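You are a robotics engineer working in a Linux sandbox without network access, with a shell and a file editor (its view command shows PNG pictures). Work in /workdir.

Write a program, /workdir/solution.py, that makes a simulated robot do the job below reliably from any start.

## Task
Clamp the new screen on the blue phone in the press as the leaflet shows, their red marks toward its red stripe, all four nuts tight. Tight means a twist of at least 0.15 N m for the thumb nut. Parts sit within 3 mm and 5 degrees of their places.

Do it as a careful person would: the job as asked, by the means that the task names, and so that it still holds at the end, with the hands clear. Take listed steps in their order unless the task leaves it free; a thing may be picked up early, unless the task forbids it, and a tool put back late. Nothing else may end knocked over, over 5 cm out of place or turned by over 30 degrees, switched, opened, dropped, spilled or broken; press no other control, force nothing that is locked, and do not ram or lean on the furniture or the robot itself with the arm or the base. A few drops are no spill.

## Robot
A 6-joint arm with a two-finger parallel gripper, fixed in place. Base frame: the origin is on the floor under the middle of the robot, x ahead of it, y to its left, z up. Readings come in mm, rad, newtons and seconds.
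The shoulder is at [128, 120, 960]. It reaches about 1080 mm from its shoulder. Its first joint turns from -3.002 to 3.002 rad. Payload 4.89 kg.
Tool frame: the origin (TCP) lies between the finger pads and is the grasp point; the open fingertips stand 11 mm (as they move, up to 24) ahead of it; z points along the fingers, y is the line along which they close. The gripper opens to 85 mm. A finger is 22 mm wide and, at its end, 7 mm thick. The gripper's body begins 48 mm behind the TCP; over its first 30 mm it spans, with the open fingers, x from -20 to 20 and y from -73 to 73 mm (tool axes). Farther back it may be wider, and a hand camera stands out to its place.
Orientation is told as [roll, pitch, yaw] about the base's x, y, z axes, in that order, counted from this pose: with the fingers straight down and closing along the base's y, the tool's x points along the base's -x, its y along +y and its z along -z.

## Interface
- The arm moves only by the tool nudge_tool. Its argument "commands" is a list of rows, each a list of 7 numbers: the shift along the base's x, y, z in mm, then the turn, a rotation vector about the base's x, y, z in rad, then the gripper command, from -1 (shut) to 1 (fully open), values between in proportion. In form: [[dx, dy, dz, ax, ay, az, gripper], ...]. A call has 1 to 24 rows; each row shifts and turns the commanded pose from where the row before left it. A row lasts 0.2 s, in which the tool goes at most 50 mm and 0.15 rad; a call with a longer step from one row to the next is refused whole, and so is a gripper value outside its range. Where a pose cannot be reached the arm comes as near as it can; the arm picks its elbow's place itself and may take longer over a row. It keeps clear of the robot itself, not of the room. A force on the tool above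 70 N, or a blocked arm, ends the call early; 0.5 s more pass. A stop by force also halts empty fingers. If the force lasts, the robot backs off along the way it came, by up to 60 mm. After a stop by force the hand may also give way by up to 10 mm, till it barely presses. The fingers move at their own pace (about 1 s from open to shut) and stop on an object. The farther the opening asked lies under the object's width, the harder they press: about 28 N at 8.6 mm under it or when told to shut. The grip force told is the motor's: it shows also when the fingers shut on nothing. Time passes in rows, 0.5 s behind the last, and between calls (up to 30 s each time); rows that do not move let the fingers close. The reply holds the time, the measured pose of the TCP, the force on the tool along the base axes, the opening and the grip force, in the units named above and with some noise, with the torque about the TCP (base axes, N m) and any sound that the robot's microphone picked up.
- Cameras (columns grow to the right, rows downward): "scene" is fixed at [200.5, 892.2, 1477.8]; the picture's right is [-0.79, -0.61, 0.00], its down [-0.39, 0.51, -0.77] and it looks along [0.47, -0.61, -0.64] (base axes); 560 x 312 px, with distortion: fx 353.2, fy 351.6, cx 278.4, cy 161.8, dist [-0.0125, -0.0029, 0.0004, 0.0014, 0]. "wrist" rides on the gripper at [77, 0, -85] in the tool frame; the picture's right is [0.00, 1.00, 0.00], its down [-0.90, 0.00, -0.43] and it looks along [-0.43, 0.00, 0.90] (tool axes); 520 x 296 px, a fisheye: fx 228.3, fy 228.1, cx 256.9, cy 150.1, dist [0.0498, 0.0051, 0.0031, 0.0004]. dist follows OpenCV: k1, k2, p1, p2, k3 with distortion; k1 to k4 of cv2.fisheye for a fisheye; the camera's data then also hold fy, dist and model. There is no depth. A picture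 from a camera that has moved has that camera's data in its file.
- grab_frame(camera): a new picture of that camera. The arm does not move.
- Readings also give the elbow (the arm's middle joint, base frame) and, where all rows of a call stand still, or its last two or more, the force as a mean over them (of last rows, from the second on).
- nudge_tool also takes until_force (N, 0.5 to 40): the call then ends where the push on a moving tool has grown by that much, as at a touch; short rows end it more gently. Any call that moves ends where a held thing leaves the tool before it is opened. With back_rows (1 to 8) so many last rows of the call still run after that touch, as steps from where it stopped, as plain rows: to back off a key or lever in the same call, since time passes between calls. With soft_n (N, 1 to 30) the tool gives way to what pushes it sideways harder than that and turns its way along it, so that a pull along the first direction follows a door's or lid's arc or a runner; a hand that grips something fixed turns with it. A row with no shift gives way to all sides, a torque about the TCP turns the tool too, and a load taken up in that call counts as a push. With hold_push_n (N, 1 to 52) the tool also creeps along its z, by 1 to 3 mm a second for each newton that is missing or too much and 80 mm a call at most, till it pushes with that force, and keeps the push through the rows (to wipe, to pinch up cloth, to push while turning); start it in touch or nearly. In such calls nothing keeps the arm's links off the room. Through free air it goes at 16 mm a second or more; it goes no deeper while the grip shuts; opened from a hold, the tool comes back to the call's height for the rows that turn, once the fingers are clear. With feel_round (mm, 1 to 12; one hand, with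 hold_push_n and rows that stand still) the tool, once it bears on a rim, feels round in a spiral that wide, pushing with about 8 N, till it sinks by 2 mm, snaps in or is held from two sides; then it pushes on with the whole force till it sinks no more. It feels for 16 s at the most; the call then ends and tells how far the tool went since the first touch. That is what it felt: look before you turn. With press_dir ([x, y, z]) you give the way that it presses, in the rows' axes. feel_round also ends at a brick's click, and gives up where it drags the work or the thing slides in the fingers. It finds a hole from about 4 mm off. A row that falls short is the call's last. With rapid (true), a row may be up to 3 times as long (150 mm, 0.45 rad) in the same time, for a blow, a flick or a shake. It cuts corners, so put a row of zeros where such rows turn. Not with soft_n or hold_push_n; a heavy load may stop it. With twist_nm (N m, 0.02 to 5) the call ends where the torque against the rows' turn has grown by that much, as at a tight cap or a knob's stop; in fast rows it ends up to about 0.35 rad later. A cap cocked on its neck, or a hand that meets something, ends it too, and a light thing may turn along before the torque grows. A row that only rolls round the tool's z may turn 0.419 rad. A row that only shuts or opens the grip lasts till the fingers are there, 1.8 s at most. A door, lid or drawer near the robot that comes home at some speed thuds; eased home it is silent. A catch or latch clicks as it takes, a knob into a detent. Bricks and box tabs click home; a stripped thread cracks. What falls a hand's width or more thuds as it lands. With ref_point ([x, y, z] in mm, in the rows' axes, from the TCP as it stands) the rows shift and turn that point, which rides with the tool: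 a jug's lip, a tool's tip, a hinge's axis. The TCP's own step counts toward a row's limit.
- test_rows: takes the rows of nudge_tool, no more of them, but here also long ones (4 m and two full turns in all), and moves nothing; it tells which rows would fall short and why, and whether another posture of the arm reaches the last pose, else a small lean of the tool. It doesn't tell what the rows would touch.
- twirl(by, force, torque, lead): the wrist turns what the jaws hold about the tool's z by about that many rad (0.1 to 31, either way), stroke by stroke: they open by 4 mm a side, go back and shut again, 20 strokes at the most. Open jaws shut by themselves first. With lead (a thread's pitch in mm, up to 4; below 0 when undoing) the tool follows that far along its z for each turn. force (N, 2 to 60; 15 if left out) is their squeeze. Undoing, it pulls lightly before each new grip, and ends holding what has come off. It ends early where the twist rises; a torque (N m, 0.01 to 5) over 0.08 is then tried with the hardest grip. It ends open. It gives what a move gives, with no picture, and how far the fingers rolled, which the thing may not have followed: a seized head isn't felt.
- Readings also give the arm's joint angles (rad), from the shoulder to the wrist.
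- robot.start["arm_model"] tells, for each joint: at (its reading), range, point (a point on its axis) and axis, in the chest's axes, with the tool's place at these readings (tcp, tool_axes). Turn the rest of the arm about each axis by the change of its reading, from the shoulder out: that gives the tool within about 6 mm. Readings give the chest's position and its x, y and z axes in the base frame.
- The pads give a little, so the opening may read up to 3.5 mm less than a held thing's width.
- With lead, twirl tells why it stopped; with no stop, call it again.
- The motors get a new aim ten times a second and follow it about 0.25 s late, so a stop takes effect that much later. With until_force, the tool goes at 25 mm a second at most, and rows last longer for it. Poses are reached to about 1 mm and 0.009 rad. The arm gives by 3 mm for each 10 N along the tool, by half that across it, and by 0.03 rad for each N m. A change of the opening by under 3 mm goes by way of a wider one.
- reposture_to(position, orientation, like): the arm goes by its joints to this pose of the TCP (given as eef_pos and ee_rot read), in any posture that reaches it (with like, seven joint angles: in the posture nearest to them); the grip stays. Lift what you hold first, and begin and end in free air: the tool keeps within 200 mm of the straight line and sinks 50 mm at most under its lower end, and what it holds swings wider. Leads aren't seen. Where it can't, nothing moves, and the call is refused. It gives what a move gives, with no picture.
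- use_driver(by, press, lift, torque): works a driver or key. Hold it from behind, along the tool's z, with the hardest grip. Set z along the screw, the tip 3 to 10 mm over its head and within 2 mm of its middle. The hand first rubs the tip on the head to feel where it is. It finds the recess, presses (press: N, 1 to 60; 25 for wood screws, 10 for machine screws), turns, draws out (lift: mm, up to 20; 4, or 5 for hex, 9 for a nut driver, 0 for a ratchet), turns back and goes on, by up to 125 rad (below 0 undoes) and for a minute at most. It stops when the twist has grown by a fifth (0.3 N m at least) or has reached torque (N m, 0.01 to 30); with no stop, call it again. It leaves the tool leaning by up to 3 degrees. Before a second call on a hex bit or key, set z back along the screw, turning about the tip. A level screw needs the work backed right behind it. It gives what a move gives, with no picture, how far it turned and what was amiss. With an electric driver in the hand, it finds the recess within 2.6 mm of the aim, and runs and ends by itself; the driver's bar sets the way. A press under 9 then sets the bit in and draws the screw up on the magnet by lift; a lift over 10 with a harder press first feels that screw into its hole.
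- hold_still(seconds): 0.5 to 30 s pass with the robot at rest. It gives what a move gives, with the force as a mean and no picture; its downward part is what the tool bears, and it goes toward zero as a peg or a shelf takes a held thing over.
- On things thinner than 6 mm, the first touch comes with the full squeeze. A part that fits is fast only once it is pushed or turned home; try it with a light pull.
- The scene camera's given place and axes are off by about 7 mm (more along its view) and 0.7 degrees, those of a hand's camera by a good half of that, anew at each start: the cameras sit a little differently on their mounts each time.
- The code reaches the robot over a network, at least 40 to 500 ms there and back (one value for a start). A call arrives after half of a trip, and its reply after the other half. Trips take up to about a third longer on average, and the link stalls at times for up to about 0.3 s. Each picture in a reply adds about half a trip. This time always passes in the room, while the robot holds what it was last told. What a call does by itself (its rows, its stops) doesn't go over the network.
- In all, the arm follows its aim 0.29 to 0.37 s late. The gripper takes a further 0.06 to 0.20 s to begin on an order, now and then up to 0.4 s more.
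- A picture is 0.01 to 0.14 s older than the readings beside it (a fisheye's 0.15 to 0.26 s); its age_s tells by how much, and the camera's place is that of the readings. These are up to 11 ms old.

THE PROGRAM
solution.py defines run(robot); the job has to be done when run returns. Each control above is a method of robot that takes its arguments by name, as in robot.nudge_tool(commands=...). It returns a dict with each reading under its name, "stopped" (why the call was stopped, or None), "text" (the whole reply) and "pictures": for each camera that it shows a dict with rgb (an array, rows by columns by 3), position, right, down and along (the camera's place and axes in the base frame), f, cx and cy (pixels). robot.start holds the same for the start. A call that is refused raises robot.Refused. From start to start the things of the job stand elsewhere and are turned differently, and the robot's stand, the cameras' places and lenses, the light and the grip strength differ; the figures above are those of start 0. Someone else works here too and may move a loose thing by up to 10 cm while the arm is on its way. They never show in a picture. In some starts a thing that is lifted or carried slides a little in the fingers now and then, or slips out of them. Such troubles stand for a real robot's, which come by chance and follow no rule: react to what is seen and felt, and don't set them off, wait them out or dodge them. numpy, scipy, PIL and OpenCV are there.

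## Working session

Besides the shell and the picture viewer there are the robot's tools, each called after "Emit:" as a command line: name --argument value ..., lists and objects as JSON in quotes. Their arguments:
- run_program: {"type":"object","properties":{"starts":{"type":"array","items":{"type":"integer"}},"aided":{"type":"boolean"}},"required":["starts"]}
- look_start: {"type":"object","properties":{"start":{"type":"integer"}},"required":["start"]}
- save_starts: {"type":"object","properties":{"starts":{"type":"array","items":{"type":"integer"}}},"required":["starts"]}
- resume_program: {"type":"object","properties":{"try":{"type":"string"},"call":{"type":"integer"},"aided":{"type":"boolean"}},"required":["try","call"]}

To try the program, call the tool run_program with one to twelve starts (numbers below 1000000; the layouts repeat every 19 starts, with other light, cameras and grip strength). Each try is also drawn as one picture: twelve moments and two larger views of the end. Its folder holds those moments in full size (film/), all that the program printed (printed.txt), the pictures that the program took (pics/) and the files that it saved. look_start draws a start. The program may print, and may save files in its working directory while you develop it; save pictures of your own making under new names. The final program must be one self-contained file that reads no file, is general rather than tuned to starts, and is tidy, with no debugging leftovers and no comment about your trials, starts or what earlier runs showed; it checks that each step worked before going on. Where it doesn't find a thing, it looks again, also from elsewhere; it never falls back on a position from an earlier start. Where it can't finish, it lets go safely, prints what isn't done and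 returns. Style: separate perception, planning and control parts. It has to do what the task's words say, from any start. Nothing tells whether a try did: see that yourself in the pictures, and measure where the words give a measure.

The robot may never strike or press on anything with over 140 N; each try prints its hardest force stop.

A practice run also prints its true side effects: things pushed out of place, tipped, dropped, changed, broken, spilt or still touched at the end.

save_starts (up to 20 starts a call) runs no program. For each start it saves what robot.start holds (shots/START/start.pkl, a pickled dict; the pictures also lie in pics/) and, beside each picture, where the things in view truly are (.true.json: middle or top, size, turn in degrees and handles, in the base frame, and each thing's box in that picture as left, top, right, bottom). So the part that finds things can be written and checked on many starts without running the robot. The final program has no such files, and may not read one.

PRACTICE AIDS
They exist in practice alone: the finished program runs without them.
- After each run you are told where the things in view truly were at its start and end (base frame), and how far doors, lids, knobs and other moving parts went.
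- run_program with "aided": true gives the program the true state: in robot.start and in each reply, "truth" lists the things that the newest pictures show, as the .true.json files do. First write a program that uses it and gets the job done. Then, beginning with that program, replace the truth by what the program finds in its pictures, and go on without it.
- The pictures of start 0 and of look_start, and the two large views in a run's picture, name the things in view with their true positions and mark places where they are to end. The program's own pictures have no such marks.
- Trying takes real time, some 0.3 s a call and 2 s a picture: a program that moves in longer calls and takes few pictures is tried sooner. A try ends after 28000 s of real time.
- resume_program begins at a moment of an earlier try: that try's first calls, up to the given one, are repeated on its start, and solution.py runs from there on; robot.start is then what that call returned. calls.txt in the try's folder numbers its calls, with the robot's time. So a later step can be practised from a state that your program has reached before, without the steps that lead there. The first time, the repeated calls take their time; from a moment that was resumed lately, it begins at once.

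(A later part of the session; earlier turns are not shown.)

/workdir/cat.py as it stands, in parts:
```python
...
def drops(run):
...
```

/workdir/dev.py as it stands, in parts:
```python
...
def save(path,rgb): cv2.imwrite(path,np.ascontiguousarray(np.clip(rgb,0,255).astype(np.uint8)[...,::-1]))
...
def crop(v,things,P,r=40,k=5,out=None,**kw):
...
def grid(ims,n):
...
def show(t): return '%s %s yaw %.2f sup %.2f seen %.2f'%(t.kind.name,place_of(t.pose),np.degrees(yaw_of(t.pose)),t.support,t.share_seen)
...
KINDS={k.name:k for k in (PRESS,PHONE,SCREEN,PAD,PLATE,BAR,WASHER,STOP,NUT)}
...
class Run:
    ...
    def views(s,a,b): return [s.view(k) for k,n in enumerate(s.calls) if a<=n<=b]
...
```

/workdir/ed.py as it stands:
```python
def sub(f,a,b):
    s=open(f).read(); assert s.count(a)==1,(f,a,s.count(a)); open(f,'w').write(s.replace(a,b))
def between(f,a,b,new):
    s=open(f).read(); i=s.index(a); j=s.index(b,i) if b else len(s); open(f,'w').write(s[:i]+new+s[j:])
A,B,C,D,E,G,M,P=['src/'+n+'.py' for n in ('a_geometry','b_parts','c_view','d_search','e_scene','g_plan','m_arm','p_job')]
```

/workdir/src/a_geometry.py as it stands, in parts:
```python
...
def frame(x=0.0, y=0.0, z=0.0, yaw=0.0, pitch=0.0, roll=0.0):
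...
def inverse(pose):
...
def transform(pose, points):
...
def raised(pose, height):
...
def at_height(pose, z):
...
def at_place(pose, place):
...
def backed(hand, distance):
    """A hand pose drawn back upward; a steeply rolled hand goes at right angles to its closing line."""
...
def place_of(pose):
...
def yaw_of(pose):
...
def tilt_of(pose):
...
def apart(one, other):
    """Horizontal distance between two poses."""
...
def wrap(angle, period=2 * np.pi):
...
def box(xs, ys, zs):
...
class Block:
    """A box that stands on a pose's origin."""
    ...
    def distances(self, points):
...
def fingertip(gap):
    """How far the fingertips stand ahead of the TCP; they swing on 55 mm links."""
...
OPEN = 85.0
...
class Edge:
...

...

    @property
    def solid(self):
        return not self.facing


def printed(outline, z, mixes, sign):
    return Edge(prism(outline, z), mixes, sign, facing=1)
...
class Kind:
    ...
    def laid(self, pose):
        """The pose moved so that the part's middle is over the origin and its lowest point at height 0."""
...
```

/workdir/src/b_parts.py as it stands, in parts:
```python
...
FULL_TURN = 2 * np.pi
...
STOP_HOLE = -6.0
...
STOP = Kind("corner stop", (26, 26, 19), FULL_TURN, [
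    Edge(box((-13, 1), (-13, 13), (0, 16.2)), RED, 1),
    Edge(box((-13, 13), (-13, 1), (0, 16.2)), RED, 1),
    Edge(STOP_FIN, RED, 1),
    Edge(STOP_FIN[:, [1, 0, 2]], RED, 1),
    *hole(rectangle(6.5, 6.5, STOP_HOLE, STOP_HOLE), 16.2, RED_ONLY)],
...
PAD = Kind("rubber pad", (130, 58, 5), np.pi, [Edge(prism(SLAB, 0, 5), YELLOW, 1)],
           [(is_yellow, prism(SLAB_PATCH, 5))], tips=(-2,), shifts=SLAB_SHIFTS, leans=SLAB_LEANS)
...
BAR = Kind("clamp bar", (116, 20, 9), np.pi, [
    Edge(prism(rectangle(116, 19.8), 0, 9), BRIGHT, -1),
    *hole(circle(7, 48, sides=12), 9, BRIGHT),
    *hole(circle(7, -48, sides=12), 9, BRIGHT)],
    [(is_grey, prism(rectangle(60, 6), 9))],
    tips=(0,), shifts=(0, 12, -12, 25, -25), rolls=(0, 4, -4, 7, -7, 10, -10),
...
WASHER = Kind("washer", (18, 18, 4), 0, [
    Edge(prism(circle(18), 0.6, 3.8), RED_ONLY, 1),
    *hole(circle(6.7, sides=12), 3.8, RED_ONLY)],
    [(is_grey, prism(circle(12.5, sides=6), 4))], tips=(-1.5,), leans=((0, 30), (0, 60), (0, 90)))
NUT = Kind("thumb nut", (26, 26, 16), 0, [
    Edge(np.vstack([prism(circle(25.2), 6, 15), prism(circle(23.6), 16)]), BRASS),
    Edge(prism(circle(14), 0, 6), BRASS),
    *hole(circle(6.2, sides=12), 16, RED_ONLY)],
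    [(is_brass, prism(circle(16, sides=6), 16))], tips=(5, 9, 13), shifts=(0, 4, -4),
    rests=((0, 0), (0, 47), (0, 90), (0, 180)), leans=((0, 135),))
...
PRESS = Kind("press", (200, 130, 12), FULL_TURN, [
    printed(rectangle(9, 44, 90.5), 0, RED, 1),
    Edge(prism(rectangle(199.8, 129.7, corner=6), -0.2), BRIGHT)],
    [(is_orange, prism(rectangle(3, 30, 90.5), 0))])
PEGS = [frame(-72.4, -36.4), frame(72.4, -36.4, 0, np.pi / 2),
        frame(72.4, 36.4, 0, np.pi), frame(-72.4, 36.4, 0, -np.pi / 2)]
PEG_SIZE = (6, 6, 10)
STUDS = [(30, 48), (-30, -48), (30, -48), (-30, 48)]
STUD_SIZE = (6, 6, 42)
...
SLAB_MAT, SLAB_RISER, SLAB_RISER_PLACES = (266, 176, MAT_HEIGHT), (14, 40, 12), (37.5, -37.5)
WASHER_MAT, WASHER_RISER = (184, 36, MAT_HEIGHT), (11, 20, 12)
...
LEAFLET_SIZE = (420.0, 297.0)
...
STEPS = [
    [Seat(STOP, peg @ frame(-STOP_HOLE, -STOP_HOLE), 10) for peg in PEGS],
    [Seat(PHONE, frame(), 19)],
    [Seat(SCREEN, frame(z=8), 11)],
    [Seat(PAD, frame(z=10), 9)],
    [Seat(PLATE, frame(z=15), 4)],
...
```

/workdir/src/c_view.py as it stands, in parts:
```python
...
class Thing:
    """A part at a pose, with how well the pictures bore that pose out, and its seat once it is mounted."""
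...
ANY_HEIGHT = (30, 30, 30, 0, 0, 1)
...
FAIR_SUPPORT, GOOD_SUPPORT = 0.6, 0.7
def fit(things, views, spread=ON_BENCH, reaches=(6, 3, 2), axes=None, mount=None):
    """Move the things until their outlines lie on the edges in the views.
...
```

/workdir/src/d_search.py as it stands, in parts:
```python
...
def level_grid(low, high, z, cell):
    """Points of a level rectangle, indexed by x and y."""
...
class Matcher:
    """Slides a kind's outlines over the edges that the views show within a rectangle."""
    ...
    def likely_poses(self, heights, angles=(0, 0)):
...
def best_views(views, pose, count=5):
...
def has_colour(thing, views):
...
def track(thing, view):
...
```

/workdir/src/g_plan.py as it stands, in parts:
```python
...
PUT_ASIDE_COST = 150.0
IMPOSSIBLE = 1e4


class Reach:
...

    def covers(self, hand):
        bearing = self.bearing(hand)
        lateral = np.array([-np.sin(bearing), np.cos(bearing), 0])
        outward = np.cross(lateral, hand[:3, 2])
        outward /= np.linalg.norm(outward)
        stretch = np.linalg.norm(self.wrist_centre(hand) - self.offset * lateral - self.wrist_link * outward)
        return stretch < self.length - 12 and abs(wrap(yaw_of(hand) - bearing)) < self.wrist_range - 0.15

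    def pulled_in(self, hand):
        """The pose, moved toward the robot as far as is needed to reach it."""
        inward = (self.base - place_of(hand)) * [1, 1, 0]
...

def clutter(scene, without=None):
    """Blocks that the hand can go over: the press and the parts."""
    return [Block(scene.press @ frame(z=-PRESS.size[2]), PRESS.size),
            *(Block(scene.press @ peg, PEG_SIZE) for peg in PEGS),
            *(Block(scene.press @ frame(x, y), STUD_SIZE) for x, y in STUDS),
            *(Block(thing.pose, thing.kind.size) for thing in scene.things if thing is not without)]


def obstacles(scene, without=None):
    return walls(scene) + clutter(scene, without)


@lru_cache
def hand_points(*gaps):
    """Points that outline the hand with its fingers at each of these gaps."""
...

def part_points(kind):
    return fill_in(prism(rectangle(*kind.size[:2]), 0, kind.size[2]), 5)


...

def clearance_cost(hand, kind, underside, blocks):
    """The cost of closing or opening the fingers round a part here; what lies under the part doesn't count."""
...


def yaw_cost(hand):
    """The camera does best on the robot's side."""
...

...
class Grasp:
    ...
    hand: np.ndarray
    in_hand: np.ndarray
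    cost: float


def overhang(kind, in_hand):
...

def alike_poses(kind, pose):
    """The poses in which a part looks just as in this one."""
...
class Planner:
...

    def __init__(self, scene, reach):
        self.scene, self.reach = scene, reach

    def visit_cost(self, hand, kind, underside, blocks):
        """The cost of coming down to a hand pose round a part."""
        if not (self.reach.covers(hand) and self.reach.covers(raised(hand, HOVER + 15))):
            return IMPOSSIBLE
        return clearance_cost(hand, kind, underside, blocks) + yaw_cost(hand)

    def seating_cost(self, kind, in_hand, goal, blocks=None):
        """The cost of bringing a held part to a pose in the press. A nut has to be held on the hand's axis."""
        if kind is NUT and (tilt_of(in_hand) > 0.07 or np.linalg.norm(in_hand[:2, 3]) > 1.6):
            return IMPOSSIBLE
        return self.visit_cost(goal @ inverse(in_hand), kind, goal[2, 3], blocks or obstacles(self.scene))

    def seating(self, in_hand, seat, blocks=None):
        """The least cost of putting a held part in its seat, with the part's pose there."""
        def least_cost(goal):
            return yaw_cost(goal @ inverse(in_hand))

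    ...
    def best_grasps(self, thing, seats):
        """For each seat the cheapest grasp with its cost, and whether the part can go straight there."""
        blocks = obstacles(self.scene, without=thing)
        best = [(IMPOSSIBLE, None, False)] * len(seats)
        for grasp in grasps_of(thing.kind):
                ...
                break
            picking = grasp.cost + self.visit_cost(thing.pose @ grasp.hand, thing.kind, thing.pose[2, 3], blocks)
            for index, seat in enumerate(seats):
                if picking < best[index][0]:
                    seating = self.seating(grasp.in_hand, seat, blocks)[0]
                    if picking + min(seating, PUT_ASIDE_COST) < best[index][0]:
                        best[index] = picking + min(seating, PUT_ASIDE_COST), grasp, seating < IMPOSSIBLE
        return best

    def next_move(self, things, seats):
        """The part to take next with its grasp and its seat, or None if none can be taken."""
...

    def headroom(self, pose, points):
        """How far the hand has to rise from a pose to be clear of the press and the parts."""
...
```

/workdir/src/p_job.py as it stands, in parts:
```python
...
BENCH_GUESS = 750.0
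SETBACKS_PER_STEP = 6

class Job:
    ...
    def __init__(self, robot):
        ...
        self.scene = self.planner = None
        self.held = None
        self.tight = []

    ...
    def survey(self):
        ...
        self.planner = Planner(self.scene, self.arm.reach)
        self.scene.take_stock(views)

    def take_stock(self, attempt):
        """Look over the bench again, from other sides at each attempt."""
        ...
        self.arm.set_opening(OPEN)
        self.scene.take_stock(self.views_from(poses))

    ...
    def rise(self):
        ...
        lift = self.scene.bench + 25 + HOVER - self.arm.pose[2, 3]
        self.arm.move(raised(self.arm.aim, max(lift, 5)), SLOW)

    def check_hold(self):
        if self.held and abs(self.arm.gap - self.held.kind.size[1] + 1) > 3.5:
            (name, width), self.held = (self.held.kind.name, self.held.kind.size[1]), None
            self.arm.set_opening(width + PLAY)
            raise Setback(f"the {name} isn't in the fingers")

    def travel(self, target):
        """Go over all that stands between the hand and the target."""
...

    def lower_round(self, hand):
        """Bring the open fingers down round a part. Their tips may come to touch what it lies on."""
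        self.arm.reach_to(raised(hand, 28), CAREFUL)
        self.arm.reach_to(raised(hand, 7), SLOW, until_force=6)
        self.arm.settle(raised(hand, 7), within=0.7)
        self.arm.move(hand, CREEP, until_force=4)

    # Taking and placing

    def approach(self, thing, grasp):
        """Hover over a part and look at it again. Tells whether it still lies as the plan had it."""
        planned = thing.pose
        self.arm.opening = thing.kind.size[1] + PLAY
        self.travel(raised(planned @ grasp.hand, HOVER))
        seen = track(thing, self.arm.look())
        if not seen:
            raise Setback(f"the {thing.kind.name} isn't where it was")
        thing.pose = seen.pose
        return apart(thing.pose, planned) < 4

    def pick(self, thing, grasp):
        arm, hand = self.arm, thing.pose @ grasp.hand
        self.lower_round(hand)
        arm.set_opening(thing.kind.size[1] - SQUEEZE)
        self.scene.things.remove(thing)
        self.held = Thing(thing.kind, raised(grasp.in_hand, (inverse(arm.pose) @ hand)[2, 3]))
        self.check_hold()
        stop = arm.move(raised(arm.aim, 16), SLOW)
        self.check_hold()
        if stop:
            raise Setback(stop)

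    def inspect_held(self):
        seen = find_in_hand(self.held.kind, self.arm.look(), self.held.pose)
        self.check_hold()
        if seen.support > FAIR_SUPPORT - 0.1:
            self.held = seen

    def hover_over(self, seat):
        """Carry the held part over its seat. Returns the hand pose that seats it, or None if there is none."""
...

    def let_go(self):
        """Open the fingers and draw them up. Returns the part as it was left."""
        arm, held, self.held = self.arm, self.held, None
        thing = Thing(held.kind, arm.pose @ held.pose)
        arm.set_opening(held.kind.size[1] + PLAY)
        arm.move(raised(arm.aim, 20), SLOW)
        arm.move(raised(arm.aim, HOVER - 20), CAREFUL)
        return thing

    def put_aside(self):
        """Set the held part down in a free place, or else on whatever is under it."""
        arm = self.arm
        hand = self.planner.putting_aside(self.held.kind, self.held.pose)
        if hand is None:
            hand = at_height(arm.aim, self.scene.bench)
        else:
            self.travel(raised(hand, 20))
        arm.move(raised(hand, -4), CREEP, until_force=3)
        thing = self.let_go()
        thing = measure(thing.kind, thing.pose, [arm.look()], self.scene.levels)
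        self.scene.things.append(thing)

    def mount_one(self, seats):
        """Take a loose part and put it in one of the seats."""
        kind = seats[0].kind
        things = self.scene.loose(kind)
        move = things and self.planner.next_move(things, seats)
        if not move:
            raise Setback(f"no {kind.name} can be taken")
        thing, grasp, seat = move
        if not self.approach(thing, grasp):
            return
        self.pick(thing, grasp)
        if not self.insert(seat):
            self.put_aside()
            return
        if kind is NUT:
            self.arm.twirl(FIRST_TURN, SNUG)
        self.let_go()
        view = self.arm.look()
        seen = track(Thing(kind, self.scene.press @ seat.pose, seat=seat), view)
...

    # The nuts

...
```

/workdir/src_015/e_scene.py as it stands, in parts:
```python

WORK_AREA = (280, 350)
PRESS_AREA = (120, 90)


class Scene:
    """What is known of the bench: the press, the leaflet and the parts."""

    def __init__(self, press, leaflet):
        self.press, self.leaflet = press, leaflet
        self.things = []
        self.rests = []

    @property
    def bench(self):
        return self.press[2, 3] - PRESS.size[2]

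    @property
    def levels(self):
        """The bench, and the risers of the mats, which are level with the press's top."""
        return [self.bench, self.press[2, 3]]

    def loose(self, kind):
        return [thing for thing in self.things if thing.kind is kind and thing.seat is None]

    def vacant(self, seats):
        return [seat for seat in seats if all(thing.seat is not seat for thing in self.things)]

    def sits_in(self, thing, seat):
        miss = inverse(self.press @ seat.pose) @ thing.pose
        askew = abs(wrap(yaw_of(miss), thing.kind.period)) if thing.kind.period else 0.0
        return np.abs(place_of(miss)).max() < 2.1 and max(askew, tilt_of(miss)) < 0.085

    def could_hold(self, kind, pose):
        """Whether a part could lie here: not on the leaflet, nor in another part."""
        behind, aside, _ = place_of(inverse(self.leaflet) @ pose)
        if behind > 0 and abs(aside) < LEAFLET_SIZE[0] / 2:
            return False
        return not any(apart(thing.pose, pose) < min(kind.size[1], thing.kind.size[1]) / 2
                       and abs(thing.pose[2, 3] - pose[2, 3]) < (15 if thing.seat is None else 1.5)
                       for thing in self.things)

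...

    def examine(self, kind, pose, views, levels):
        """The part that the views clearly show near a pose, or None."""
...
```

```bash
cd /workdir && cat > e3.py <<'E'
from ed import *
open(E,'w').write('''

WORK_AREA = (280, 350)
FALL_HEIGHTS = np.array([0, 4, 12, 20, 28, 36, 44, 52])


def floor_block(pose, size):
    """A block that stands on a pose and goes on deep under it."""
    return Block(raised(pose, -100), np.add(size, (0, 0, 100)))


class Scene:
    """What is known of the bench: the press, the leaflet, the mats and the parts."""

    def __init__(self, press, leaflet):
        self.press, self.leaflet = press, leaflet
        self.bench = press[2, 3] - PRESS.size[2]
        foot = at_height(press, self.bench)
        self.floors = [floor_block(foot, (3000, 3000, 0)), floor_block(foot, PRESS.size)]
        self.things, self.homes, self.risers = [], [], []

    def levels(self, pose):
        """The heights at which a part can lie here: on what is under it, or on risers as high as the press."""
        under = [floor.top for floor in self.floors if floor.distances(place_of(at_height(pose, floor.top))) < 0.1]
        return {round(max(under, default=self.bench), 2), round(self.press[2, 3], 2)}

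    def loose(self, kind):
        return [thing for thing in self.things if thing.kind is kind and thing.seat is None]

    def vacant(self, seats):
        return [seat for seat in seats if all(thing.seat is not seat for thing in self.things)]

    def missing(self, seats):
        return len(self.vacant(seats)) - len(self.loose(seats[0].kind))

    def sits_in(self, thing, seat):
        miss = inverse(self.press @ seat.pose) @ thing.pose
        miss = raised(miss, -np.clip(miss[2, 3], 0, seat.rest))
        askew = abs(wrap(yaw_of(miss), thing.kind.period)) if thing.kind.period else 0.0
        return np.abs(place_of(miss)).max() < 2.1 and max(askew, tilt_of(miss)) < 0.085

    def is_taken(self, thing):
        """Whether the leaflet, or a known part with the same outline, is in a thing's place."""
        behind, aside, _ = place_of(inverse(self.leaflet) @ thing.middle)
        alike = [other for other in self.things
                 if other.kind is thing.kind or other.seat is None and other.kind.size[:2] == thing.kind.size[:2]]
        return (behind > 0 and abs(aside) < LEAFLET_SIZE[0] / 2
                or any(apart(other.middle, thing.middle) < thing.kind.size[1] / 2 for other in alike))

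    def could_hold(self, thing):
        """Whether a thing could lie so: in a free place, and not sunk into what is under it."""
        body = transform(thing.pose, thing.kind.body)
        return not (self.is_taken(thing) or any(floor.distances(body).min() < -3 for floor in self.floors)
                    or any(other.block.distances(place_of(thing.middle)) < -0.7 for other in self.things))

    def mount(self, seat):
        self.things.append(Thing(seat.kind, self.press @ seat.pose, seat=seat))

    def examine(self, kind, pose, views, levels=None):
        """The part that the views clearly show near a pose, or None."""
        near = best_views(views, pose)
        thing = near and measure(kind, pose, near, levels or self.levels(pose))
        return thing if thing and thing.support > FAIR_SUPPORT and has_colour(thing, near) else None

    def search(self, seats, views, heights, attitudes=((0, 0),)):
        """Add the parts missing for these seats that the views show at some heights over the bench."""
        if self.missing(seats) <= 0:
            return
        kind, middle, found = seats[0].kind, self.press[:2, 3], []
        matcher = Matcher(kind, views, middle - WORK_AREA, middle + WORK_AREA)
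        for angles in attitudes:
            matches = itertools.takewhile(lambda match: match[0] > 0.3, matcher.likely_poses(self.bench + heights, angles))
            poses = (pose for _, pose in matches if not self.is_taken(Thing(kind, pose)))
            found += [self.examine(kind, pose, views) for pose in itertools.islice(poses, self.missing(seats) + 7)]
        for thing in sorted(filter(None, found), key=lambda thing: -thing.merit):
            if self.missing(seats) > 0 and thing.support > GOOD_SUPPORT and self.could_hold(thing):
                self.things.append(thing)

    def find_laid_out(self, views):
        """Find the parts that lie level on the bench or on risers."""
        for seats in STEPS:
            usual_first = (0, PRESS.size[2]) if seats[0].kind in (STOP, BAR, NUT) else (PRESS.size[2], 0)
            for height in usual_first:
                self.search(seats, views, np.array([height]))

    def note_layout(self):
        """Remember where the parts lay at first, and so where the mats and their risers are."""
        self.homes = [replace(thing) for thing in self.things]
        slabs, washers = ([at_height(home.pose, self.bench) for home in self.homes if home.kind.size[:2] == kind.size[:2]
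                           and abs(home.pose[2, 3] - self.press[2, 3]) < 3] for kind in (PAD, WASHER))
        if len(washers) > 1:
            row = place_of(washers[0]) - place_of(max(washers, key=lambda pose: apart(pose, washers[0])))
            washers = [frame(*place_of(pose), np.arctan2(row[1], row[0])) for pose in washers]
        self.risers = ([Block(pose @ frame(x), SLAB_RISER) for pose in slabs for x in SLAB_RISER_PLACES]
                       + [Block(pose, WASHER_RISER) for pose in washers])
        for poses, size in ((slabs, SLAB_MAT), (washers, WASHER_MAT)):
            if len(poses) > 2:
                places = transform(inverse(poses[0]), [place_of(pose) for pose in poses])
                self.floors.append(floor_block(poses[0] @ frame(*(places.min(0) + places.max(0)) / 2), size))

    def take_stock(self, views, seats):
        """Find out anew where the loose parts are. Those for these seats may have fallen anywhere and anyhow."""
        kind, known = seats[0].kind, [thing for thing in self.things if thing.seat is None and thing.upright]
        self.things = [thing for thing in self.things if thing.seat is not None]
        for seat in self.vacant(seats):
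            goal = self.press @ seat.pose
            seen = self.examine(kind, goal, views, {goal[2, 3], goal[2, 3] + seat.rest})
            if seen and self.sits_in(seen, seat):
                self.mount(seat)
        for thing in known:
            seen = self.examine(thing.kind, thing.pose, views)
            if seen and seen.resting and seen.support > GOOD_SUPPORT and self.could_hold(seen):
                self.things.append(seen)
        highest = max(seats[0].pose[2, 3] + PRESS.size[2] + seats[0].entry, 30)
        self.search(seats, views, FALL_HEIGHTS[FALL_HEIGHTS < highest], kind.rests + kind.leans)
        self.find_laid_out(views)
''')
sub(C,'''    @property
    def upright(self):''','''    @property
    def block(self):
        return Block(self.pose, self.kind.size)

    @property
    def upright(self):''')

# planning
sub(G,'''    def covers(self, hand):
        bearing = self.bearing(hand)
        lateral = np.array([-np.sin(bearing), np.cos(bearing), 0])
        outward = np.cross(lateral, hand[:3, 2])
        outward /= np.linalg.norm(outward)
        stretch = np.linalg.norm(self.wrist_centre(hand) - self.offset * lateral - self.wrist_link * outward)
        return stretch < self.length - 12 and abs(wrap(yaw_of(hand) - bearing)) < self.wrist_range - 0.15
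''','''    def covers(self, hand):
        """Whether the arm gets there with its forearm's end well above the hand."""
        bearing = self.bearing(hand)
        lateral = np.array([-np.sin(bearing), np.cos(bearing), 0])
        outward = np.cross(lateral, hand[:3, 2])
        outward /= np.linalg.norm(outward)
        forearm_end = self.wrist_centre(hand) - self.offset * lateral - self.wrist_link * outward
        return (np.linalg.norm(forearm_end) < self.length - 12 and forearm_end[2] + self.base[2] > hand[2, 3] + 100
                and abs(wrap(yaw_of(hand) - bearing)) < self.wrist_range - 0.15)
''')
between(G,'def clutter(','def obstacles(','''def clutter(scene, without=None):
    """Blocks that the hand can go over: the bench, the mats, the press and the parts."""
    return [*scene.floors, *scene.risers,
            *(Block(scene.press @ peg, PEG_SIZE) for peg in PEGS),
            *(Block(scene.press @ frame(x, y), STUD_SIZE) for x, y in STUDS),
            *(thing.block for thing in scene.things if thing is not without)]


''')
between(G,'def clearance_cost(','def yaw_cost(','''def above(blocks, z):
    return [block for block in blocks if block.top > z + 1]


def clearance_cost(hand, width, underside, blocks):
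    """The cost of closing or opening the fingers round a part here; what lies under the part doesn't count."""
    room = GOOD_CLEARANCE
    for back in (0, HOVER):
        room = clearance(backed(hand, back), hand_points(width, width + PLAY), above(blocks, underside + back), room)
        if room < LEAST_CLEARANCE:
            return IMPOSSIBLE
    return 3 * (GOOD_CLEARANCE - room)


''')
sub(G,'''    in_hand: np.ndarray
    cost: float
''','''    in_hand: np.ndarray
    width: float
    cost: float
''')
between(G,'''@lru_cache
def grasps_of''','def alike_poses','''def closing_turns(kind):
    """The turns about a part's z at which the fingers close across its width."""
    count = {STOP: 4, WASHER: 24, NUT: 24}.get(kind, 2)
    return np.arange(count) * FULL_TURN / count


@lru_cache
def grasps_of(kind):
    """All the ways to hold an upright part of a kind, the plainest first."""
    width, grasps = kind.size[1], []
    for turn, tip, shift, pitch, roll in itertools.product(closing_turns(kind), kind.tips, kind.shifts, PITCHES, kind.rolls):
        cost = abs(pitch) + 4 * abs(roll) + abs(shift) + 3 * (tip - kind.tips[0])
        pitch, roll = np.radians([pitch, roll])
        if kind is STOP:
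            shift += STOP_HOLE * (np.cos(turn) + np.sin(turn))
        height = tip + 11 * abs(np.sin(pitch)) + ((width + PLAY) / 2 + 7) * abs(np.sin(roll))
        at_tips = frame(yaw=turn) @ frame(shift, 0, height, 0, pitch)
        sunk = frame(z=fingertip(width) - width / 2 * abs(np.sin(roll)))
        hand = at_tips @ frame(roll=roll) @ frame(z=fingertip(width))
        grasps.append(Grasp(hand, inverse(at_tips @ sunk), width, cost))
    return sorted(grasps, key=lambda grasp: grasp.cost)


def righting(in_hand):
    """The hand's attitude that holds a part most nearly upright, of those that it can take close to the bench."""
    pitch, roll = np.meshgrid(np.arange(LEAST_PITCH, MOST_PITCH + 1), np.arange(-MOST_ROLL, MOST_ROLL + 1))
    possible = np.hypot(pitch / np.where(pitch < 0, LEAST_PITCH, MOST_PITCH), roll / MOST_ROLL) <= 1
    pitch, roll = np.radians(pitch[possible]), np.radians(roll[possible])
    best = np.argmax(np.c_[-np.sin(pitch), np.cos(pitch) * np.sin(roll), np.cos(pitch) * np.cos(roll)] @ in_hand[:3, 2])
    return frame(pitch=pitch[best], roll=roll[best])


def pinches(kind):
    """Yields the lines along which a part can be pinched: direction, length and the middles of parallel lines."""
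    length, width, height = kind.size
    core = {STOP: (STOP_HOLE, STOP_HOLE, 8), NUT: (0, 0, 11)}.get(kind, (0, 0, height / 2))
    along = np.arange(-48, 49, 12) if length > OPEN else [0]
    across = (0, 20, -20) if width > 40 else [0]
    for turn in closing_turns(kind)[::1 if kind.period else 2]:
        direction = frame(yaw=turn)[:3, 1]
        yield direction, width, box(along, [0], [0]) + core - (direction @ core) * direction
    for sign in (1, -1):
        yield np.array([0, 0, sign]), height, box(along, across, [height / 2]) + (*core[:2], 0)


def rescue_grasps(thing):
    """Ways to take a part however it lies, those first that hold it best and let the hand set it most upright."""
    grasps = []
    for direction, width, middles in pinches(thing.kind):
        line = thing.pose[:3, :3] @ direction
        yaw, slope = np.arctan2(-line[0], line[1]), np.degrees(np.arcsin(np.clip(line[2], -1, 1)))
        for askew, pitch in itertools.product(range(0, 21, 10), RESCUE_PITCHES):
            if askew > abs(slope) or abs(slope) - askew > MOST_ROLL:
                continue
            square = inverse(thing.pose) @ frame(yaw=yaw, roll=np.radians(slope)) @ frame(pitch=np.radians(pitch))
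            turned = square @ frame(pitch=-np.radians(pitch)) @ frame(0, 0, 0, 0, 0, -np.radians(askew) * np.sign(slope))
            turned = turned @ frame(pitch=np.radians(pitch))
            left = np.degrees(tilt_of(righting(inverse(square)) @ inverse(square)))
            for middle, slide, (bite, risk) in itertools.product(middles, (0, 7, -7), BITES):
                depth = frame(slide, 0, fingertip(width) - bite)
                hand = at_place(turned, middle) @ raised(depth, -width / 2 * np.sin(np.radians(askew)))
                cost = risk + 1.5 * askew + abs(slide) + 0.4 * (abs(pitch) + abs(slope) + abs(middle[0])) + max(left - 10, 0)
                grasps.append(Grasp(hand, inverse(at_place(square, middle) @ depth), width, cost))
    return sorted(grasps, key=lambda grasp: grasp.cost)


''')
sub(G,'''IMPOSSIBLE = 1e4
''','''RETRY_COST = 60.0
IMPOSSIBLE = 1e4
# How far the hand can lean close to the bench, in degrees; at negative pitches the camera comes down.
LEAST_PITCH, MOST_PITCH, MOST_ROLL = -33, 54, 45
RESCUE_PITCHES = (0, 11, -11, 22, -22, 33, -33, 44, 54)
# How far the fingertips reach past the points that they pinch, and the cost of so small a hold.
BITES = ((9, 0), (6, 5), (4, 20), (2.5, 40))
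TOUCH_DOWN = 3.0
''')
between(G,'''    def __init__(self, scene, reach):''','''    def seating_cost(''','''    def __init__(self, scene, reach):
        self.scene, self.reach = scene, reach
        self.tried = []

    def visit_cost(self, hand, width, underside, blocks):
        """The cost of coming down to a hand pose round a part."""
        if not (self.reach.covers(hand) and self.reach.covers(backed(hand, HOVER + 15))):
            return IMPOSSIBLE
        return clearance_cost(hand, width, underside, blocks) + yaw_cost(hand)

    def retry_cost(self, hand):
        """The cost of closing the fingers where they have closed before."""
        def tips(pose):
            return transform(pose, (0, 0, -20))

        return RETRY_COST * sum(np.linalg.norm(tips(hand) - tips(other)) < 7 and abs(hand[:3, 1] @ other[:3, 1]) > 0.94
                                for other in self.tried)

''')
sub(G,'self.visit_cost(goal @ inverse(in_hand), kind, goal[2, 3]','self.visit_cost(goal @ inverse(in_hand), kind.size[1], goal[2, 3]')
sub(G,'''            picking = grasp.cost + self.visit_cost(thing.pose @ grasp.hand, thing.kind, thing.pose[2, 3], blocks)
''','''            hand = thing.pose @ grasp.hand
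            picking = grasp.cost + self.retry_cost(hand) + self.visit_cost(hand, grasp.width, thing.pose[2, 3], blocks)
''')
sub(G,'''cheapest grasp with its cost, and whether the part can go straight there."""''','''cheapest grasp with its cost, which includes setting the part down once on the way."""''')
sub(G,'[(IMPOSSIBLE, None, False)]','[(IMPOSSIBLE, None)]')
sub(G,'''                    seating = self.seating(grasp.in_hand, seat, blocks)[0]
                    if picking + min(seating, PUT_ASIDE_COST) < best[index][0]:
                        best[index] = picking + min(seating, PUT_ASIDE_COST), grasp, seating < IMPOSSIBLE
''','''                    cost = picking + min(self.seating(grasp.in_hand, seat, blocks)[0], PUT_ASIDE_COST)
                    if cost < best[index][0]:
                        best[index] = cost, grasp
''')
between(G,'''    def next_move(''','''    def headroom(''','''    def mounting_move(self, things, seats):
        """The upright part that is easiest to mount, with its grasp and its seat, or None."""
        options = [self.best_grasps(thing, seats) for thing in things]
        pairs = zip(*linear_sum_assignment([[entry[0] for entry in row] for row in options]))
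        row, column = min(pairs, key=lambda pair: options[pair[0]][pair[1]][0])
        grasp = options[row][column][1]
        return grasp and (things[row], grasp, seats[column])

    def rescuing_move(self, thing):
        """The part with a grasp that takes it from where it has fallen, and no seat; or None."""
        blocks, least, best = obstacles(self.scene, without=thing), IMPOSSIBLE, None
        for grasp in rescue_grasps(thing):
            if grasp.cost >= least:
                break
            hand = thing.pose @ grasp.hand
            cost = grasp.cost + self.retry_cost(hand)
            if cost < least:
                cost += self.visit_cost(backed(hand, TOUCH_DOWN), grasp.width, -np.inf, blocks)
            if cost < least and clearance(hand, hand_points(grasp.width + 20), [thing.block]) > 0:
                least, best = cost, grasp
        return best and (thing, best, None)

    def next_move(self, seats):
        """The part to take next with its grasp and its seat, or None. Parts that are in the way come first."""
        things = self.scene.loose(seats[0].kind)
        on_press = [thing for thing in things if self.scene.floors[1].distances(place_of(thing.pose) * (1, 1, 0)
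                                                                               + (0, 0, self.scene.bench)) < 0]
        for group in ([thing for thing in things if not thing.upright], on_press, things):
            upright = [thing for thing in group if thing.upright]
            move = (upright and self.mounting_move(upright, seats)) or next(filter(None, map(self.rescuing_move, group)), None)
            if move:
                return move
        return None

    def free_places(self, kind, on_risers):
        """Poses where a part can lie: on the risers for parts of its size, then among the parts' places on the bench."""
        scene = self.scene
        risers = [home.pose for home in scene.homes if on_risers and home.kind.size[:2] == kind.size[:2]
                  and home.pose[2, 3] > scene.bench + 6]
        on_bench = np.array([home.pose[:2, 3] for home in scene.homes if home.pose[2, 3] < scene.bench + 6]
                            + [scene.press[:2, 3]], np.float32)
        area = cv2.convexHull(on_bench)
        spots = [frame(*point, yaw) for point in level_grid(on_bench.min(0), on_bench.max(0), scene.bench, 10).reshape(-1, 3)
                 if cv2.pointPolygonTest(area, point[:2].tolist(), True) > 0 for yaw in (0, np.pi / 2)]
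        middle = scene.press @ frame(-120, -110)
        return sorted(risers, key=lambda pose: pose[0, 3]) + sorted(spots, key=lambda pose: apart(pose, middle))

    def putting_aside(self, held, width):
        """The hand pose that sets a held part down, as upright as it can, where it can be taken afresh; or None."""
        kind, blocks = held.kind, obstacles(self.scene)
        lying = righting(held.pose) @ held.pose
        lying = kind.laid(frame(yaw=-yaw_of(lying)) @ lying)
        places = self.free_places(kind, on_risers=tilt_of(lying) < 0.2)
        for room, place in itertools.product((22, 14, 7), places):
            if clearance(place, part_points(kind), above(blocks, place[2, 3])) > room:
                turns = [place, place @ frame(yaw=np.pi)] if kind.period else alike_poses(kind, place)
                hands = [pose @ lying @ inverse(held.pose) for pose in turns]
                costs = [self.visit_cost(hand, width, place[2, 3], blocks) for hand in hands]
                if min(costs) < IMPOSSIBLE and self.reach.covers(frame(*place_of(place) + (0, 0, 80))):
                    return hands[np.argmin(costs)]
        return None

''')
sub(G,'''def part_points(kind):''','''@lru_cache
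def part_points(kind):''')

# job
sub(P,'SETBACKS_PER_STEP = 6','SPARE_TRIES = 14')
sub(P,'''        self.held = None
        self.tight''','''        self.held = self.held_width = None
        self.tight''')
sub(P,'''        self.scene.take_stock(views)

    def take_stock(self, attempt):''','''        self.scene.find_laid_out(views)
        self.scene.note_layout()

    def take_stock(self, seats, attempt):''')
sub(P,'self.scene.take_stock(self.views_from(poses))','self.scene.take_stock(self.views_from(poses), seats)')
sub(P,'self.arm.move(raised(self.arm.aim, max(lift, 5)), SLOW)','self.arm.move(backed(self.arm.aim, max(lift, 5)), SLOW)')
between(P,'    def check_hold(','    def travel(','''    def check_hold(self):
        if self.held and abs(self.arm.gap - self.held_width + 1) > 3.5:
            name, self.held = self.held.kind.name, None
            self.arm.set_opening(self.held_width + PLAY)
            raise Setback(f"the {name} isn't in the fingers")

''')
between(P,'    def lower_round(','    def inspect_held(','''    def lower_round(self, hand):
        """Bring the open fingers down round a part. Their tips may come to touch what it lies on."""
        self.arm.reach_to(backed(hand, 28), CAREFUL)
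        self.arm.reach_to(backed(hand, 7), SLOW, until_force=6)
        self.arm.settle(backed(hand, 7), within=0.7)
        self.arm.move(hand, CREEP, until_force=4)
        if self.arm.pose[2, 3] > hand[2, 3] + 5:
            raise Setback("the fingers came down on something")

    # Taking and placing

    def approach(self, thing, grasp):
        """Hover over a part and look at it again. Tells whether it still lies as the plan had it."""
        planned = thing.pose
        self.arm.opening = grasp.width + PLAY
        self.travel(backed(planned @ grasp.hand, HOVER))
        seen = track(thing, self.arm.look())
        if not seen:
            self.planner.tried.append(planned @ grasp.hand)
            raise Setback(f"the {thing.kind.name} isn't where it was")
        thing.pose = seen.pose
        return apart(thing.pose, planned) < 4

    def pick(self, thing, grasp):
        arm, hand = self.arm, thing.pose @ grasp.hand
        self.planner.tried.append(hand)
        self.lower_round(hand)
        arm.set_opening(grasp.width - SQUEEZE)
        self.scene.things.remove(thing)
        self.held = Thing(thing.kind, raised(grasp.in_hand, (inverse(arm.pose) @ hand)[2, 3]))
        self.held_width = grasp.width
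        self.check_hold()
        stop = arm.move(raised(arm.aim, 16), SLOW, until_force=20)
        self.check_hold()
        if stop:
            self.let_go()
            raise Setback(f"the {thing.kind.name} doesn't come free")

''')
between(P,'    def let_go(','    # The nuts','''    def let_go(self):
        """Open the fingers and draw them up. Returns the part as it was left."""
        arm, held, self.held = self.arm, self.held, None
        thing = Thing(held.kind, arm.pose @ held.pose)
        arm.set_opening(self.held_width + PLAY)
        arm.move(backed(arm.aim, 20), SLOW)
        arm.move(backed(arm.aim, HOVER - 20), CAREFUL)
        return thing

    def put_aside(self):
        """Set the held part down in a free place, or else on whatever is under it. Returns it as it was left."""
        hand = self.planner.putting_aside(self.held, self.held_width)
        if hand is None:
            hand = at_height(self.arm.aim, self.scene.bench)
        else:
            self.travel(raised(hand, 20))
        self.arm.move(raised(hand, -5), CREEP, until_force=3)
        return self.let_go()

    def mount_one(self, seats):
        """Take a loose part and put it in one of the seats, or else aside."""
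        kind, move = seats[0].kind, self.planner.next_move(seats)
        if not move:
            raise Setback(f"no {kind.name} can be taken")
        thing, grasp, seat = move
        if not self.approach(thing, grasp):
            return
        self.pick(thing, grasp)
        if seat is None:
            self.put_aside()
            raise Setback(f"a fallen {kind.name} has been set down")
        if not self.insert(seat):
            self.scene.note_put_down(self.put_aside())
            return
        if kind is NUT:
            self.arm.twirl(FIRST_TURN, SNUG)
        self.let_go()
        view = self.arm.look()
        seen = track(Thing(kind, self.scene.press @ seat.pose, seat=seat), view)
        if not (seen and has_colour(seen, [view]) and self.scene.sits_in(seen, seat)):
            raise Setback(f"the {kind.name} doesn't show in its seat")
        self.scene.mount(seat)

    def fill(self, seats):
        """One step of the leaflet. After a setback the bench is looked over again."""
        setbacks, unsure = 0, False
        for _ in range(2 * len(seats) + SPARE_TRIES):
            try:
                if unsure:
                    self.recover(seats, setbacks - 1)
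                    unsure = False
                if not self.scene.vacant(seats):
                    return
                self.mount_one(self.scene.vacant(seats))
            except (Setback, self.arm.robot.Refused) as setback:
                print(f"Looking again: {setback}")
                setbacks, unsure = setbacks + 1, True
        raise Setback(f"a {seats[0].kind.name} couldn't be mounted")

    def recover(self, seats, attempt):
        if self.held:
            self.put_aside()
        self.take_stock(seats, attempt)

''')
sub(E,'''    def examine(''','''    def note_put_down(self, thing):
        """Add a part that the hand has set down; it settles level."""
        z = min(self.levels(thing.pose), key=lambda level: abs(level - thing.pose[2, 3]))
        self.things.append(Thing(thing.kind, frame(*thing.pose[:2, 3], z, yaw_of(thing.pose))))

    def examine(''')
E
sleep 420; cat o1.txt o2.txt | cut -d'|' -f1,2
```

```text
0 t165 z10 0.80(0.59)(0,165) t165 d1.4 lo0.0 | 0.77(0.67)(0,0) t17 d3.5 lo0.4 
1 t0 z21 0.94(0.75)(0,0) t0 d1.0 lo12.0 | 0.85(0.81)(0,180) t180 d1.5 lo12.0 
2 t0 z9 0.96(0.36)(40,0) t0 d1.0 lo0.0 | 0.93(0.73)(0,180) t180 d0.9 lo0.0 
3 t165 z22 0.90(0.50)(0,40) t16 d3.9 lo13.2 | 0.88(0.60)(-15,180) t165 d1.2 lo12.0 
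11 t177 z10 0.89(0.51)(0,165) t180 d1.2 lo0.0 | 0.86(0.71)(0,0) t1 d3.5 lo3.9 
13 t0 z9 0.85(0.80)(0,0) t0 d1.2 lo0.0 | 0.79(0.62)(-15,180) t180 d1.2 lo0.0 
16 t165 z10 0.95(0.57)(-15,180) t165 d0.4 lo0.0 | 0.88(0.39)(0,-40) t15 d3.3 lo0.0 
17 t0 z21 0.84(0.61)(0,40) t0 d1.5 lo12.0 | 0.77(0.82)(0,180) t180 d1.4 lo12.0 
24 t0 z9 0.93(0.78)(0,0) t0 d1.6 lo0.0 | 0.90(0.67)(0,180) t180 d2.1 lo0.0 
27 t0 z9 0.84(0.72)(0,180) t165 d1.6 lo0.0 | 0.75(0.80)(0,0) t18 d1.7 lo-3.4 
0 t0 z4 0.97(0.78)(0,0) t0 d1.2 lo0.0 | 0.69(0.57)(0,45) t46 d1.6 lo-4.5 
1 t12 z15 0.76(0.39)(20,45) t11 d0.4 lo0.6 | 0.71(0.44)(-20,45) t14 d0.5 lo-0.3 
2 t0 z4 0.98(0.34)(20,45) t0 d1.0 lo0.0 | 0.97(0.71)(0,0) t0 d1.0 lo0.0 
3 t0 z4 0.97(0.72)(0,0) t0 d1.3 lo0.0 | 0.97(0.45)(20,0) t0 d1.3 lo0.0 
4 t12 z46 0.73(0.46)(-20,45) t12 d0.8 lo29.9 | 0.73(0.52)(20,0) t14 d0.9 lo27.1 
5 t12 z47 0.69(0.45)(-20,45) t12 d0.1 lo30.5 | 0.68(0.49)(20,0) t12 d0.1 lo30.5 
6 t3 z8 0.77(0.57)(0,0) t4 d1.2 lo0.3 | 0.71(0.49)(0,45) t3 d1.2 lo0.5 
7 t7 z11 0.85(0.45)(20,45) t7 d1.1 lo-0.7 | 0.85(0.55)(0,0) t7 d1.1 lo-0.8 
8 t7 z11 0.82(0.59)(0,0) t7 d1.1 lo-0.3 | 0.82(0.50)(20,0) t7 d1.1 lo-0.3 
9 t0 z4 0.91(0.74)(0,0) t0 d1.2 lo0.0 | 0.46(0.47)(0,90) t75 d4.7 lo-10.3 
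10 t0 z4 0.93(0.45)(20,0) t0 d1.0 lo0.0 | 0.46(0.52)(0,90) t90 d10.9 lo0.0 
11 t24 z28 0.73(0.42)(20,0) t24 d0.7 lo0.0 | 0.73(0.37)(-20,45) t24 d0.7 lo-0.0 
12 t0 z4 0.95(0.66)(0,0) t0 d1.6 lo0.0 | 0.95(0.49)(20,0) t0 d1.6 lo0.0 
0 t0 z16 1.00(0.74)(0,0) t0 d0.9 lo12.0 | 0.42(0.29)(15,60) t53 d22.2 lo11.1 40s
1 t0 z16 0.99(0.74)(0,0) t0 d1.2 lo12.0 | 0.39(0.36)(-15,30) t48 d19.8 lo10.2 37s
2 t5 z21 0.92(0.21)(15,-60) t5 d1.2 lo12.0 | 0.56(0.30)(-15,30) t5 d13.7 lo13.2 
3 t51 z28 0.89(0.31)(0,-30) t51 d0.8 lo0.1 | 0.63(0.25)(0,60) t51 d13.2 lo-0.7 
4 t8 z26 0.92(0.52)(0,0) t8 d1.3 lo11.8 | 0.52(0.25)(-15,-30) t8 d13.2 lo13.7 
5 t8 z26 0.92(0.56)(0,0) t8 d0.6 lo11.8 | 0.52(0.27)(-15,30) t8 d12.5 lo13.4 
6 t0 z16 1.00(0.65)(0,0) t0 d1.0 lo12.0 | 0.34(0.24)(-15,-30) t19 d10.1 lo4.4 
7 t0 z16 1.00(0.62)(0,0) t0 d0.9 lo12.0 | 0.00(0.14)(15,60) t59 d47.9 lo4.7 
8 t28 z17 0.89(0.24)(-15,-30) t28 d1.4 lo0.3 | 0.58(0.40)(0,30) t28 d11.4 lo0.2 
9 t11 z29 0.92(0.50)(0,0) t11 d1.2 lo12.0 | 0.48(0.23)(-15,-30) t11 d11.8 lo14.5 
0 t18 z14 0.87(0.77)(0,0) t18 d1.0 lo2.7 9s
1 t11 z12 0.85(0.59)(-15,30) t14 d1.4 lo3.7 | 0.85(0.88)(0,0) t14 d1.3 lo3.7 
2 t9 z29 0.91(0.92)(0,0) t8 d0.8 lo22.6 | 0.91(0.76)(15,0) t8 d0.8 lo22.6 
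3 t4 z29 0.91(0.95)(0,0) t4 d1.5 lo23.1 | 0.90(0.75)(0,30) t4 d1.5 lo23.1 
4 t0 z17 0.81(0.82)(0,0) t0 d1.7 lo15.1 | 0.81(0.54)(-15,30) t0 d1.7 lo15.1 
5 t69 z30 0.83(0.59)(0,60) t69 d0.8 lo0.1 | 0.36(0.42)(-15,30) t34 d43.2 lo50.4 
6 t9 z12 0.88(0.55)(-15,30) t12 d2.5 lo4.4 | 0.49(0.39)(15,60) t34 d13.2 lo4.6 
0 t0 z14 0.76(0.59)(0,60) t33 d1.7 lo9.5 | 0.75(0.74)(0,0) t25 d1.7 lo10.4 
1 t180 z22 0.81(0.75)(0,60) t10 d1.6 lo20.5 | 0.81(0.92)(0,0) t4 d1.6 lo21.4 
2 t0 z14 0.95(0.93)(0,30) t0 d1.2 lo12.6 | 0.95(0.96)(0,0) t0 d1.2 lo12.6 
3 t0 z2 0.91(0.89)(0,0) t0 d1.4 lo0.6 | 0.90(0.82)(0,30) t0 d1.4 lo0.6 
4 t0 z39 0.89(0.95)(0,0) t5 d1.1 lo37.5 | 0.89(0.89)(0,30) t5 d1.1 lo37.6 
5 t90 z8 0.45(0.47)(0,60) t104 d6.4 lo5.2 | 0.36(0.47)(0,90) t83 d26.2 lo0.3 
6 t0 z6 0.93(0.87)(0,0) t0 d18.8 lo12.6 | 0.92(0.67)(0,60) t0 d18.8 lo12.6 
7 t0 z14 0.93(0.66)(0,60) t0 d1.0 lo12.6 | 0.92(0.90)(0,0) t0 d1.0 lo12.6 
8 t0 z6 0.91(0.90)(0,30) t4 d1.4 lo5.1 | 0.90(0.95)(0,0) t3 d1.5 lo5.3 
9 t0 z14 0.95(0.92)(0,30) t0 d0.5 lo12.6 | 0.95(0.73)(0,60) t0 d0.5 lo12.6 
10 t0 z2 0.93(0.84)(0,30) t0 d0.7 lo0.6 | 0.93(0.63)(0,60) t0 d0.7 lo0.6 
11 t54 z12 0.92(0.75)(0,60) t51 d0.9 lo4.6 | 0.88(0.70)(0,30) t52 d16.6 lo3.7 
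12 t180 z6 0.88(0.71)(0,60) t1 d1.4 lo5.2 | 0.88(0.96)(0,0) t4 d1.5 lo4.9 
13 t153 z6 0.99(0.92)(0,30) t0 d25.5 lo12.6 | 0.95(0.95)(0,0) t0 d25.5 lo12.6 
14 t180 z2 0.94(0.93)(0,0) t0 d0.7 lo0.6 | 0.90(0.94)(0,30) t27 d21.4 lo0.6 
15 t90 z20 0.70(0.32)(0,60) t89 d1.8 lo12.4 | 0.43(0.28)(0,0) t14 d6.9 lo22.2 
16 t0 z6 0.94(0.67)(0,60) t0 d20.1 lo12.6 | 0.94(0.87)(0,0) t0 d20.1 lo12.6 
17 t49 z12 0.89(0.72)(0,60) t45 d0.5 lo4.8 | 0.85(0.93)(0,0) t1 d26.4 lo4.7 
18 t0 z14 0.96(0.72)(0,60) t0 d1.3 lo12.6 | 0.95(0.95)(0,0) t0 d1.3 lo12.6 
19 t71 z21 0.49(0.35)(0,60) t98 d2.5 lo13.1 | 0.45(0.24)(0,30) t45 d3.6 lo16.1 
20 t26 z10 0.83(0.66)(0,60) t29 d0.7 lo4.7 | 0.81(0.77)(0,0) t30 d0.7 lo4.6 
21 t0 z14 0.97(0.90)(0,30) t0 d0.6 lo12.6 | 0.97(0.95)(0,0) t0 d0.6 lo12.6 
22 t0 z2 0.89(0.88)(0,0) t0 d0.4 lo0.6 | 0.89(0.83)(0,30) t0 d0.4 lo0.6 
23 t0 z44 0.71(0.54)(0,60) t10 d1.1 lo41.9 | 0.70(0.60)(0,0) t9 d1.1 lo42.0 
24 t0 z6 0.90(0.71)(0,60) t7 d0.9 lo4.3 | 0.90(0.94)(0,0) t8 d1.0 lo4.3 
0 t20 z11 0.88(0.54)(-15,0) t18 d0.6 lo1.2 | 0.46(0.39)(0,-60) t62 d24.5 lo2.3 
1 t9 z10 0.78(0.42)(15,30) t9 d0.5 lo4.4 | 0.72(0.52)(0,30) t8 d0.5 lo4.9 
2 t166 z16 0.42(0.30)(-15,-60) t62 d36.1 lo18.3 | 0.00(0.59)(0,0) t14 d1.0 lo3.0 
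3 t0 z21 0.79(0.56)(0,-30) t1 d1.6 lo19.3 | 0.34(0.30)(15,-60) t61 d31.1 lo6.8 
4 t0 z21 0.77(0.63)(-15,0) t1 d1.3 lo19.2 | 0.37(0.35)(0,60) t54 d28.0 lo20.5 
5 t5 z14 0.85(0.68)(0,0) t6 d0.4 lo6.1 | 0.37(0.30)(-15,-60) t63 d38.6 lo7.4 
6 t9 z14 0.81(0.36)(-15,-30) t9 d1.4 lo2.2 | 0.39(0.49)(15,30) t18 d11.2 lo6.4 
7 t0 z13 0.85(0.79)(0,30) t0 d0.9 lo12.0 | 0.41(0.58)(0,-30) t25 d17.8 lo16.8 
8 t20 z11 0.87(0.79)(0,30) t20 d0.4 lo0.1 | 0.54(0.67)(15,0) t0 d6.2 lo12.0 
0 t15 z15 0.91(0.74)(0,0) t14 d0.8 lo4.4 | 0.91(0.60)(15,0) t14 d0.8 lo4.4 
1 t177 z17 0.91(0.91)(0,0) t2 d0.6 lo12.2 | 0.91(0.65)(15,0) t2 d0.6 lo12.2 
2 t0 z24 0.90(0.45)(15,30) t0 d0.5 lo20.0 | 0.57(0.44)(0,60) t61 d29.2 lo23.1 10s
3 t63 z28 0.83(0.62)(0,60) t63 d1.1 lo0.1 | 0.51(0.54)(0,30) t35 d7.5 lo12.4 
4 t0 z16 1.00(0.93)(0,0) t0 d0.7 lo12.0 | 1.00(0.69)(0,30) t0 d0.7 lo12.0 
5 t0 z23 0.92(0.88)(0,0) t0 d0.8 lo18.9 | 0.92(0.60)(15,0) t0 d0.8 lo18.9 
6 t16 z16 0.92(0.75)(0,0) t15 d1.5 lo4.8 | 0.92(0.83)(0,30) t15 d1.5 lo4.8 
7 t0 z16 1.00(0.96)(0,0) t0 d0.6 lo12.0 | 1.00(0.70)(15,0) t0 d0.6 lo12.0 
8 t10 z13 0.92(0.84)(0,0) t10 d1.0 lo4.9 | 0.92(0.56)(15,0) t10 d1.0 lo4.9 
9 t8 z33 0.91(0.81)(0,0) t8 d1.1 lo25.0 | 0.91(0.51)(-15,30) t8 d1.1 lo25.0 
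```

```bash
cd /workdir && cat > t15.py <<'E'
from cat import *
D=[d for r in sorted(glob.glob('runs/015_*')) for d in drops(r.split('/')[1])]
ims=[]
for name,i,ang in (('washer',5,(0,90)),('washer',15,(0,90)),('washer',19,(0,60)),('washer',0,(0,0)),('stop',27,(0,0))):
    d=[x for x in D if name in x['name']][i]; kind=KINDS[d['name']]; Pt=np.array(d['true']['centre']); V=d['R'].views(d['n']+3,d['b'])[-11:]; b=d['R'].press[2,3]-12
    print(d['true'],len(V))
    near=best_views(V,frame(*Pt))
    T=[Thing(kind,frame(*Pt,y)@frame(0,0,0,0,*np.radians([0,d['true']['tilt']]))@frame(z=-kind.size[2]/2)) for y in np.arange(0,6.28,.3)]
    for t in T: fit([t],near,ANY_HEIGHT,(4,2),axes=np.eye(4))
    f=max(T,key=lambda t:t.support); print(show(f))
    for v in near: ims.append(crop(v,[f],Pt,22,6,260))
save('v/a.png',grid(ims,5))
E
python3 t15.py
```

```text
{'name': 'nylon washer', 'centre': [697.0, 67.0, 748.0], 'size': [18.0, 18.0, 4.0], 'yaw': 162.0, 'tilt': 90, 'foot_top_z': [737.0, 760.0]} 11
washer [699.12  68.4  751.16] yaw -16.23 sup 0.65 seen 1.00
{'name': 'nylon washer', 'centre': [787.0, 415.0, 760.0], 'size': [18.0, 18.0, 4.0], 'yaw': -101.0, 'tilt': 90, 'foot_top_z': [749.0, 772.0]} 11
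washer [790.02 414.59 761.14] yaw -102.17 sup 0.73 seen 1.00
{'name': 'nylon washer', 'centre': [753.0, 315.0, 761.0], 'size': [18.0, 18.0, 4.0], 'yaw': -128.0, 'tilt': 71, 'foot_top_z': [749.0, 772.0]} 11
washer [754.74 315.16 761.72] yaw -84.98 sup 0.59 seen 1.00
{'name': 'nylon washer', 'centre': [678.0, 366.0, 754.0], 'size': [18.0, 18.0, 4.0], 'yaw': -122.0, 'tilt': 0, 'foot_top_z': [752.0, 756.0]} 11
washer [678.89 365.29 753.47] yaw -16.23 sup 0.78 seen 1.00
{'name': 'corner stop', 'centre': [672.0, 198.0, 749.0], 'size': [26.0, 26.0, 19.0], 'yaw': -106.0, 'tilt': 0, 'foot_top_z': [740.0, 759.0]} 11
corner stop [673.2  198.63 739.99] yaw -106.55 sup 0.83 seen 1.00
```

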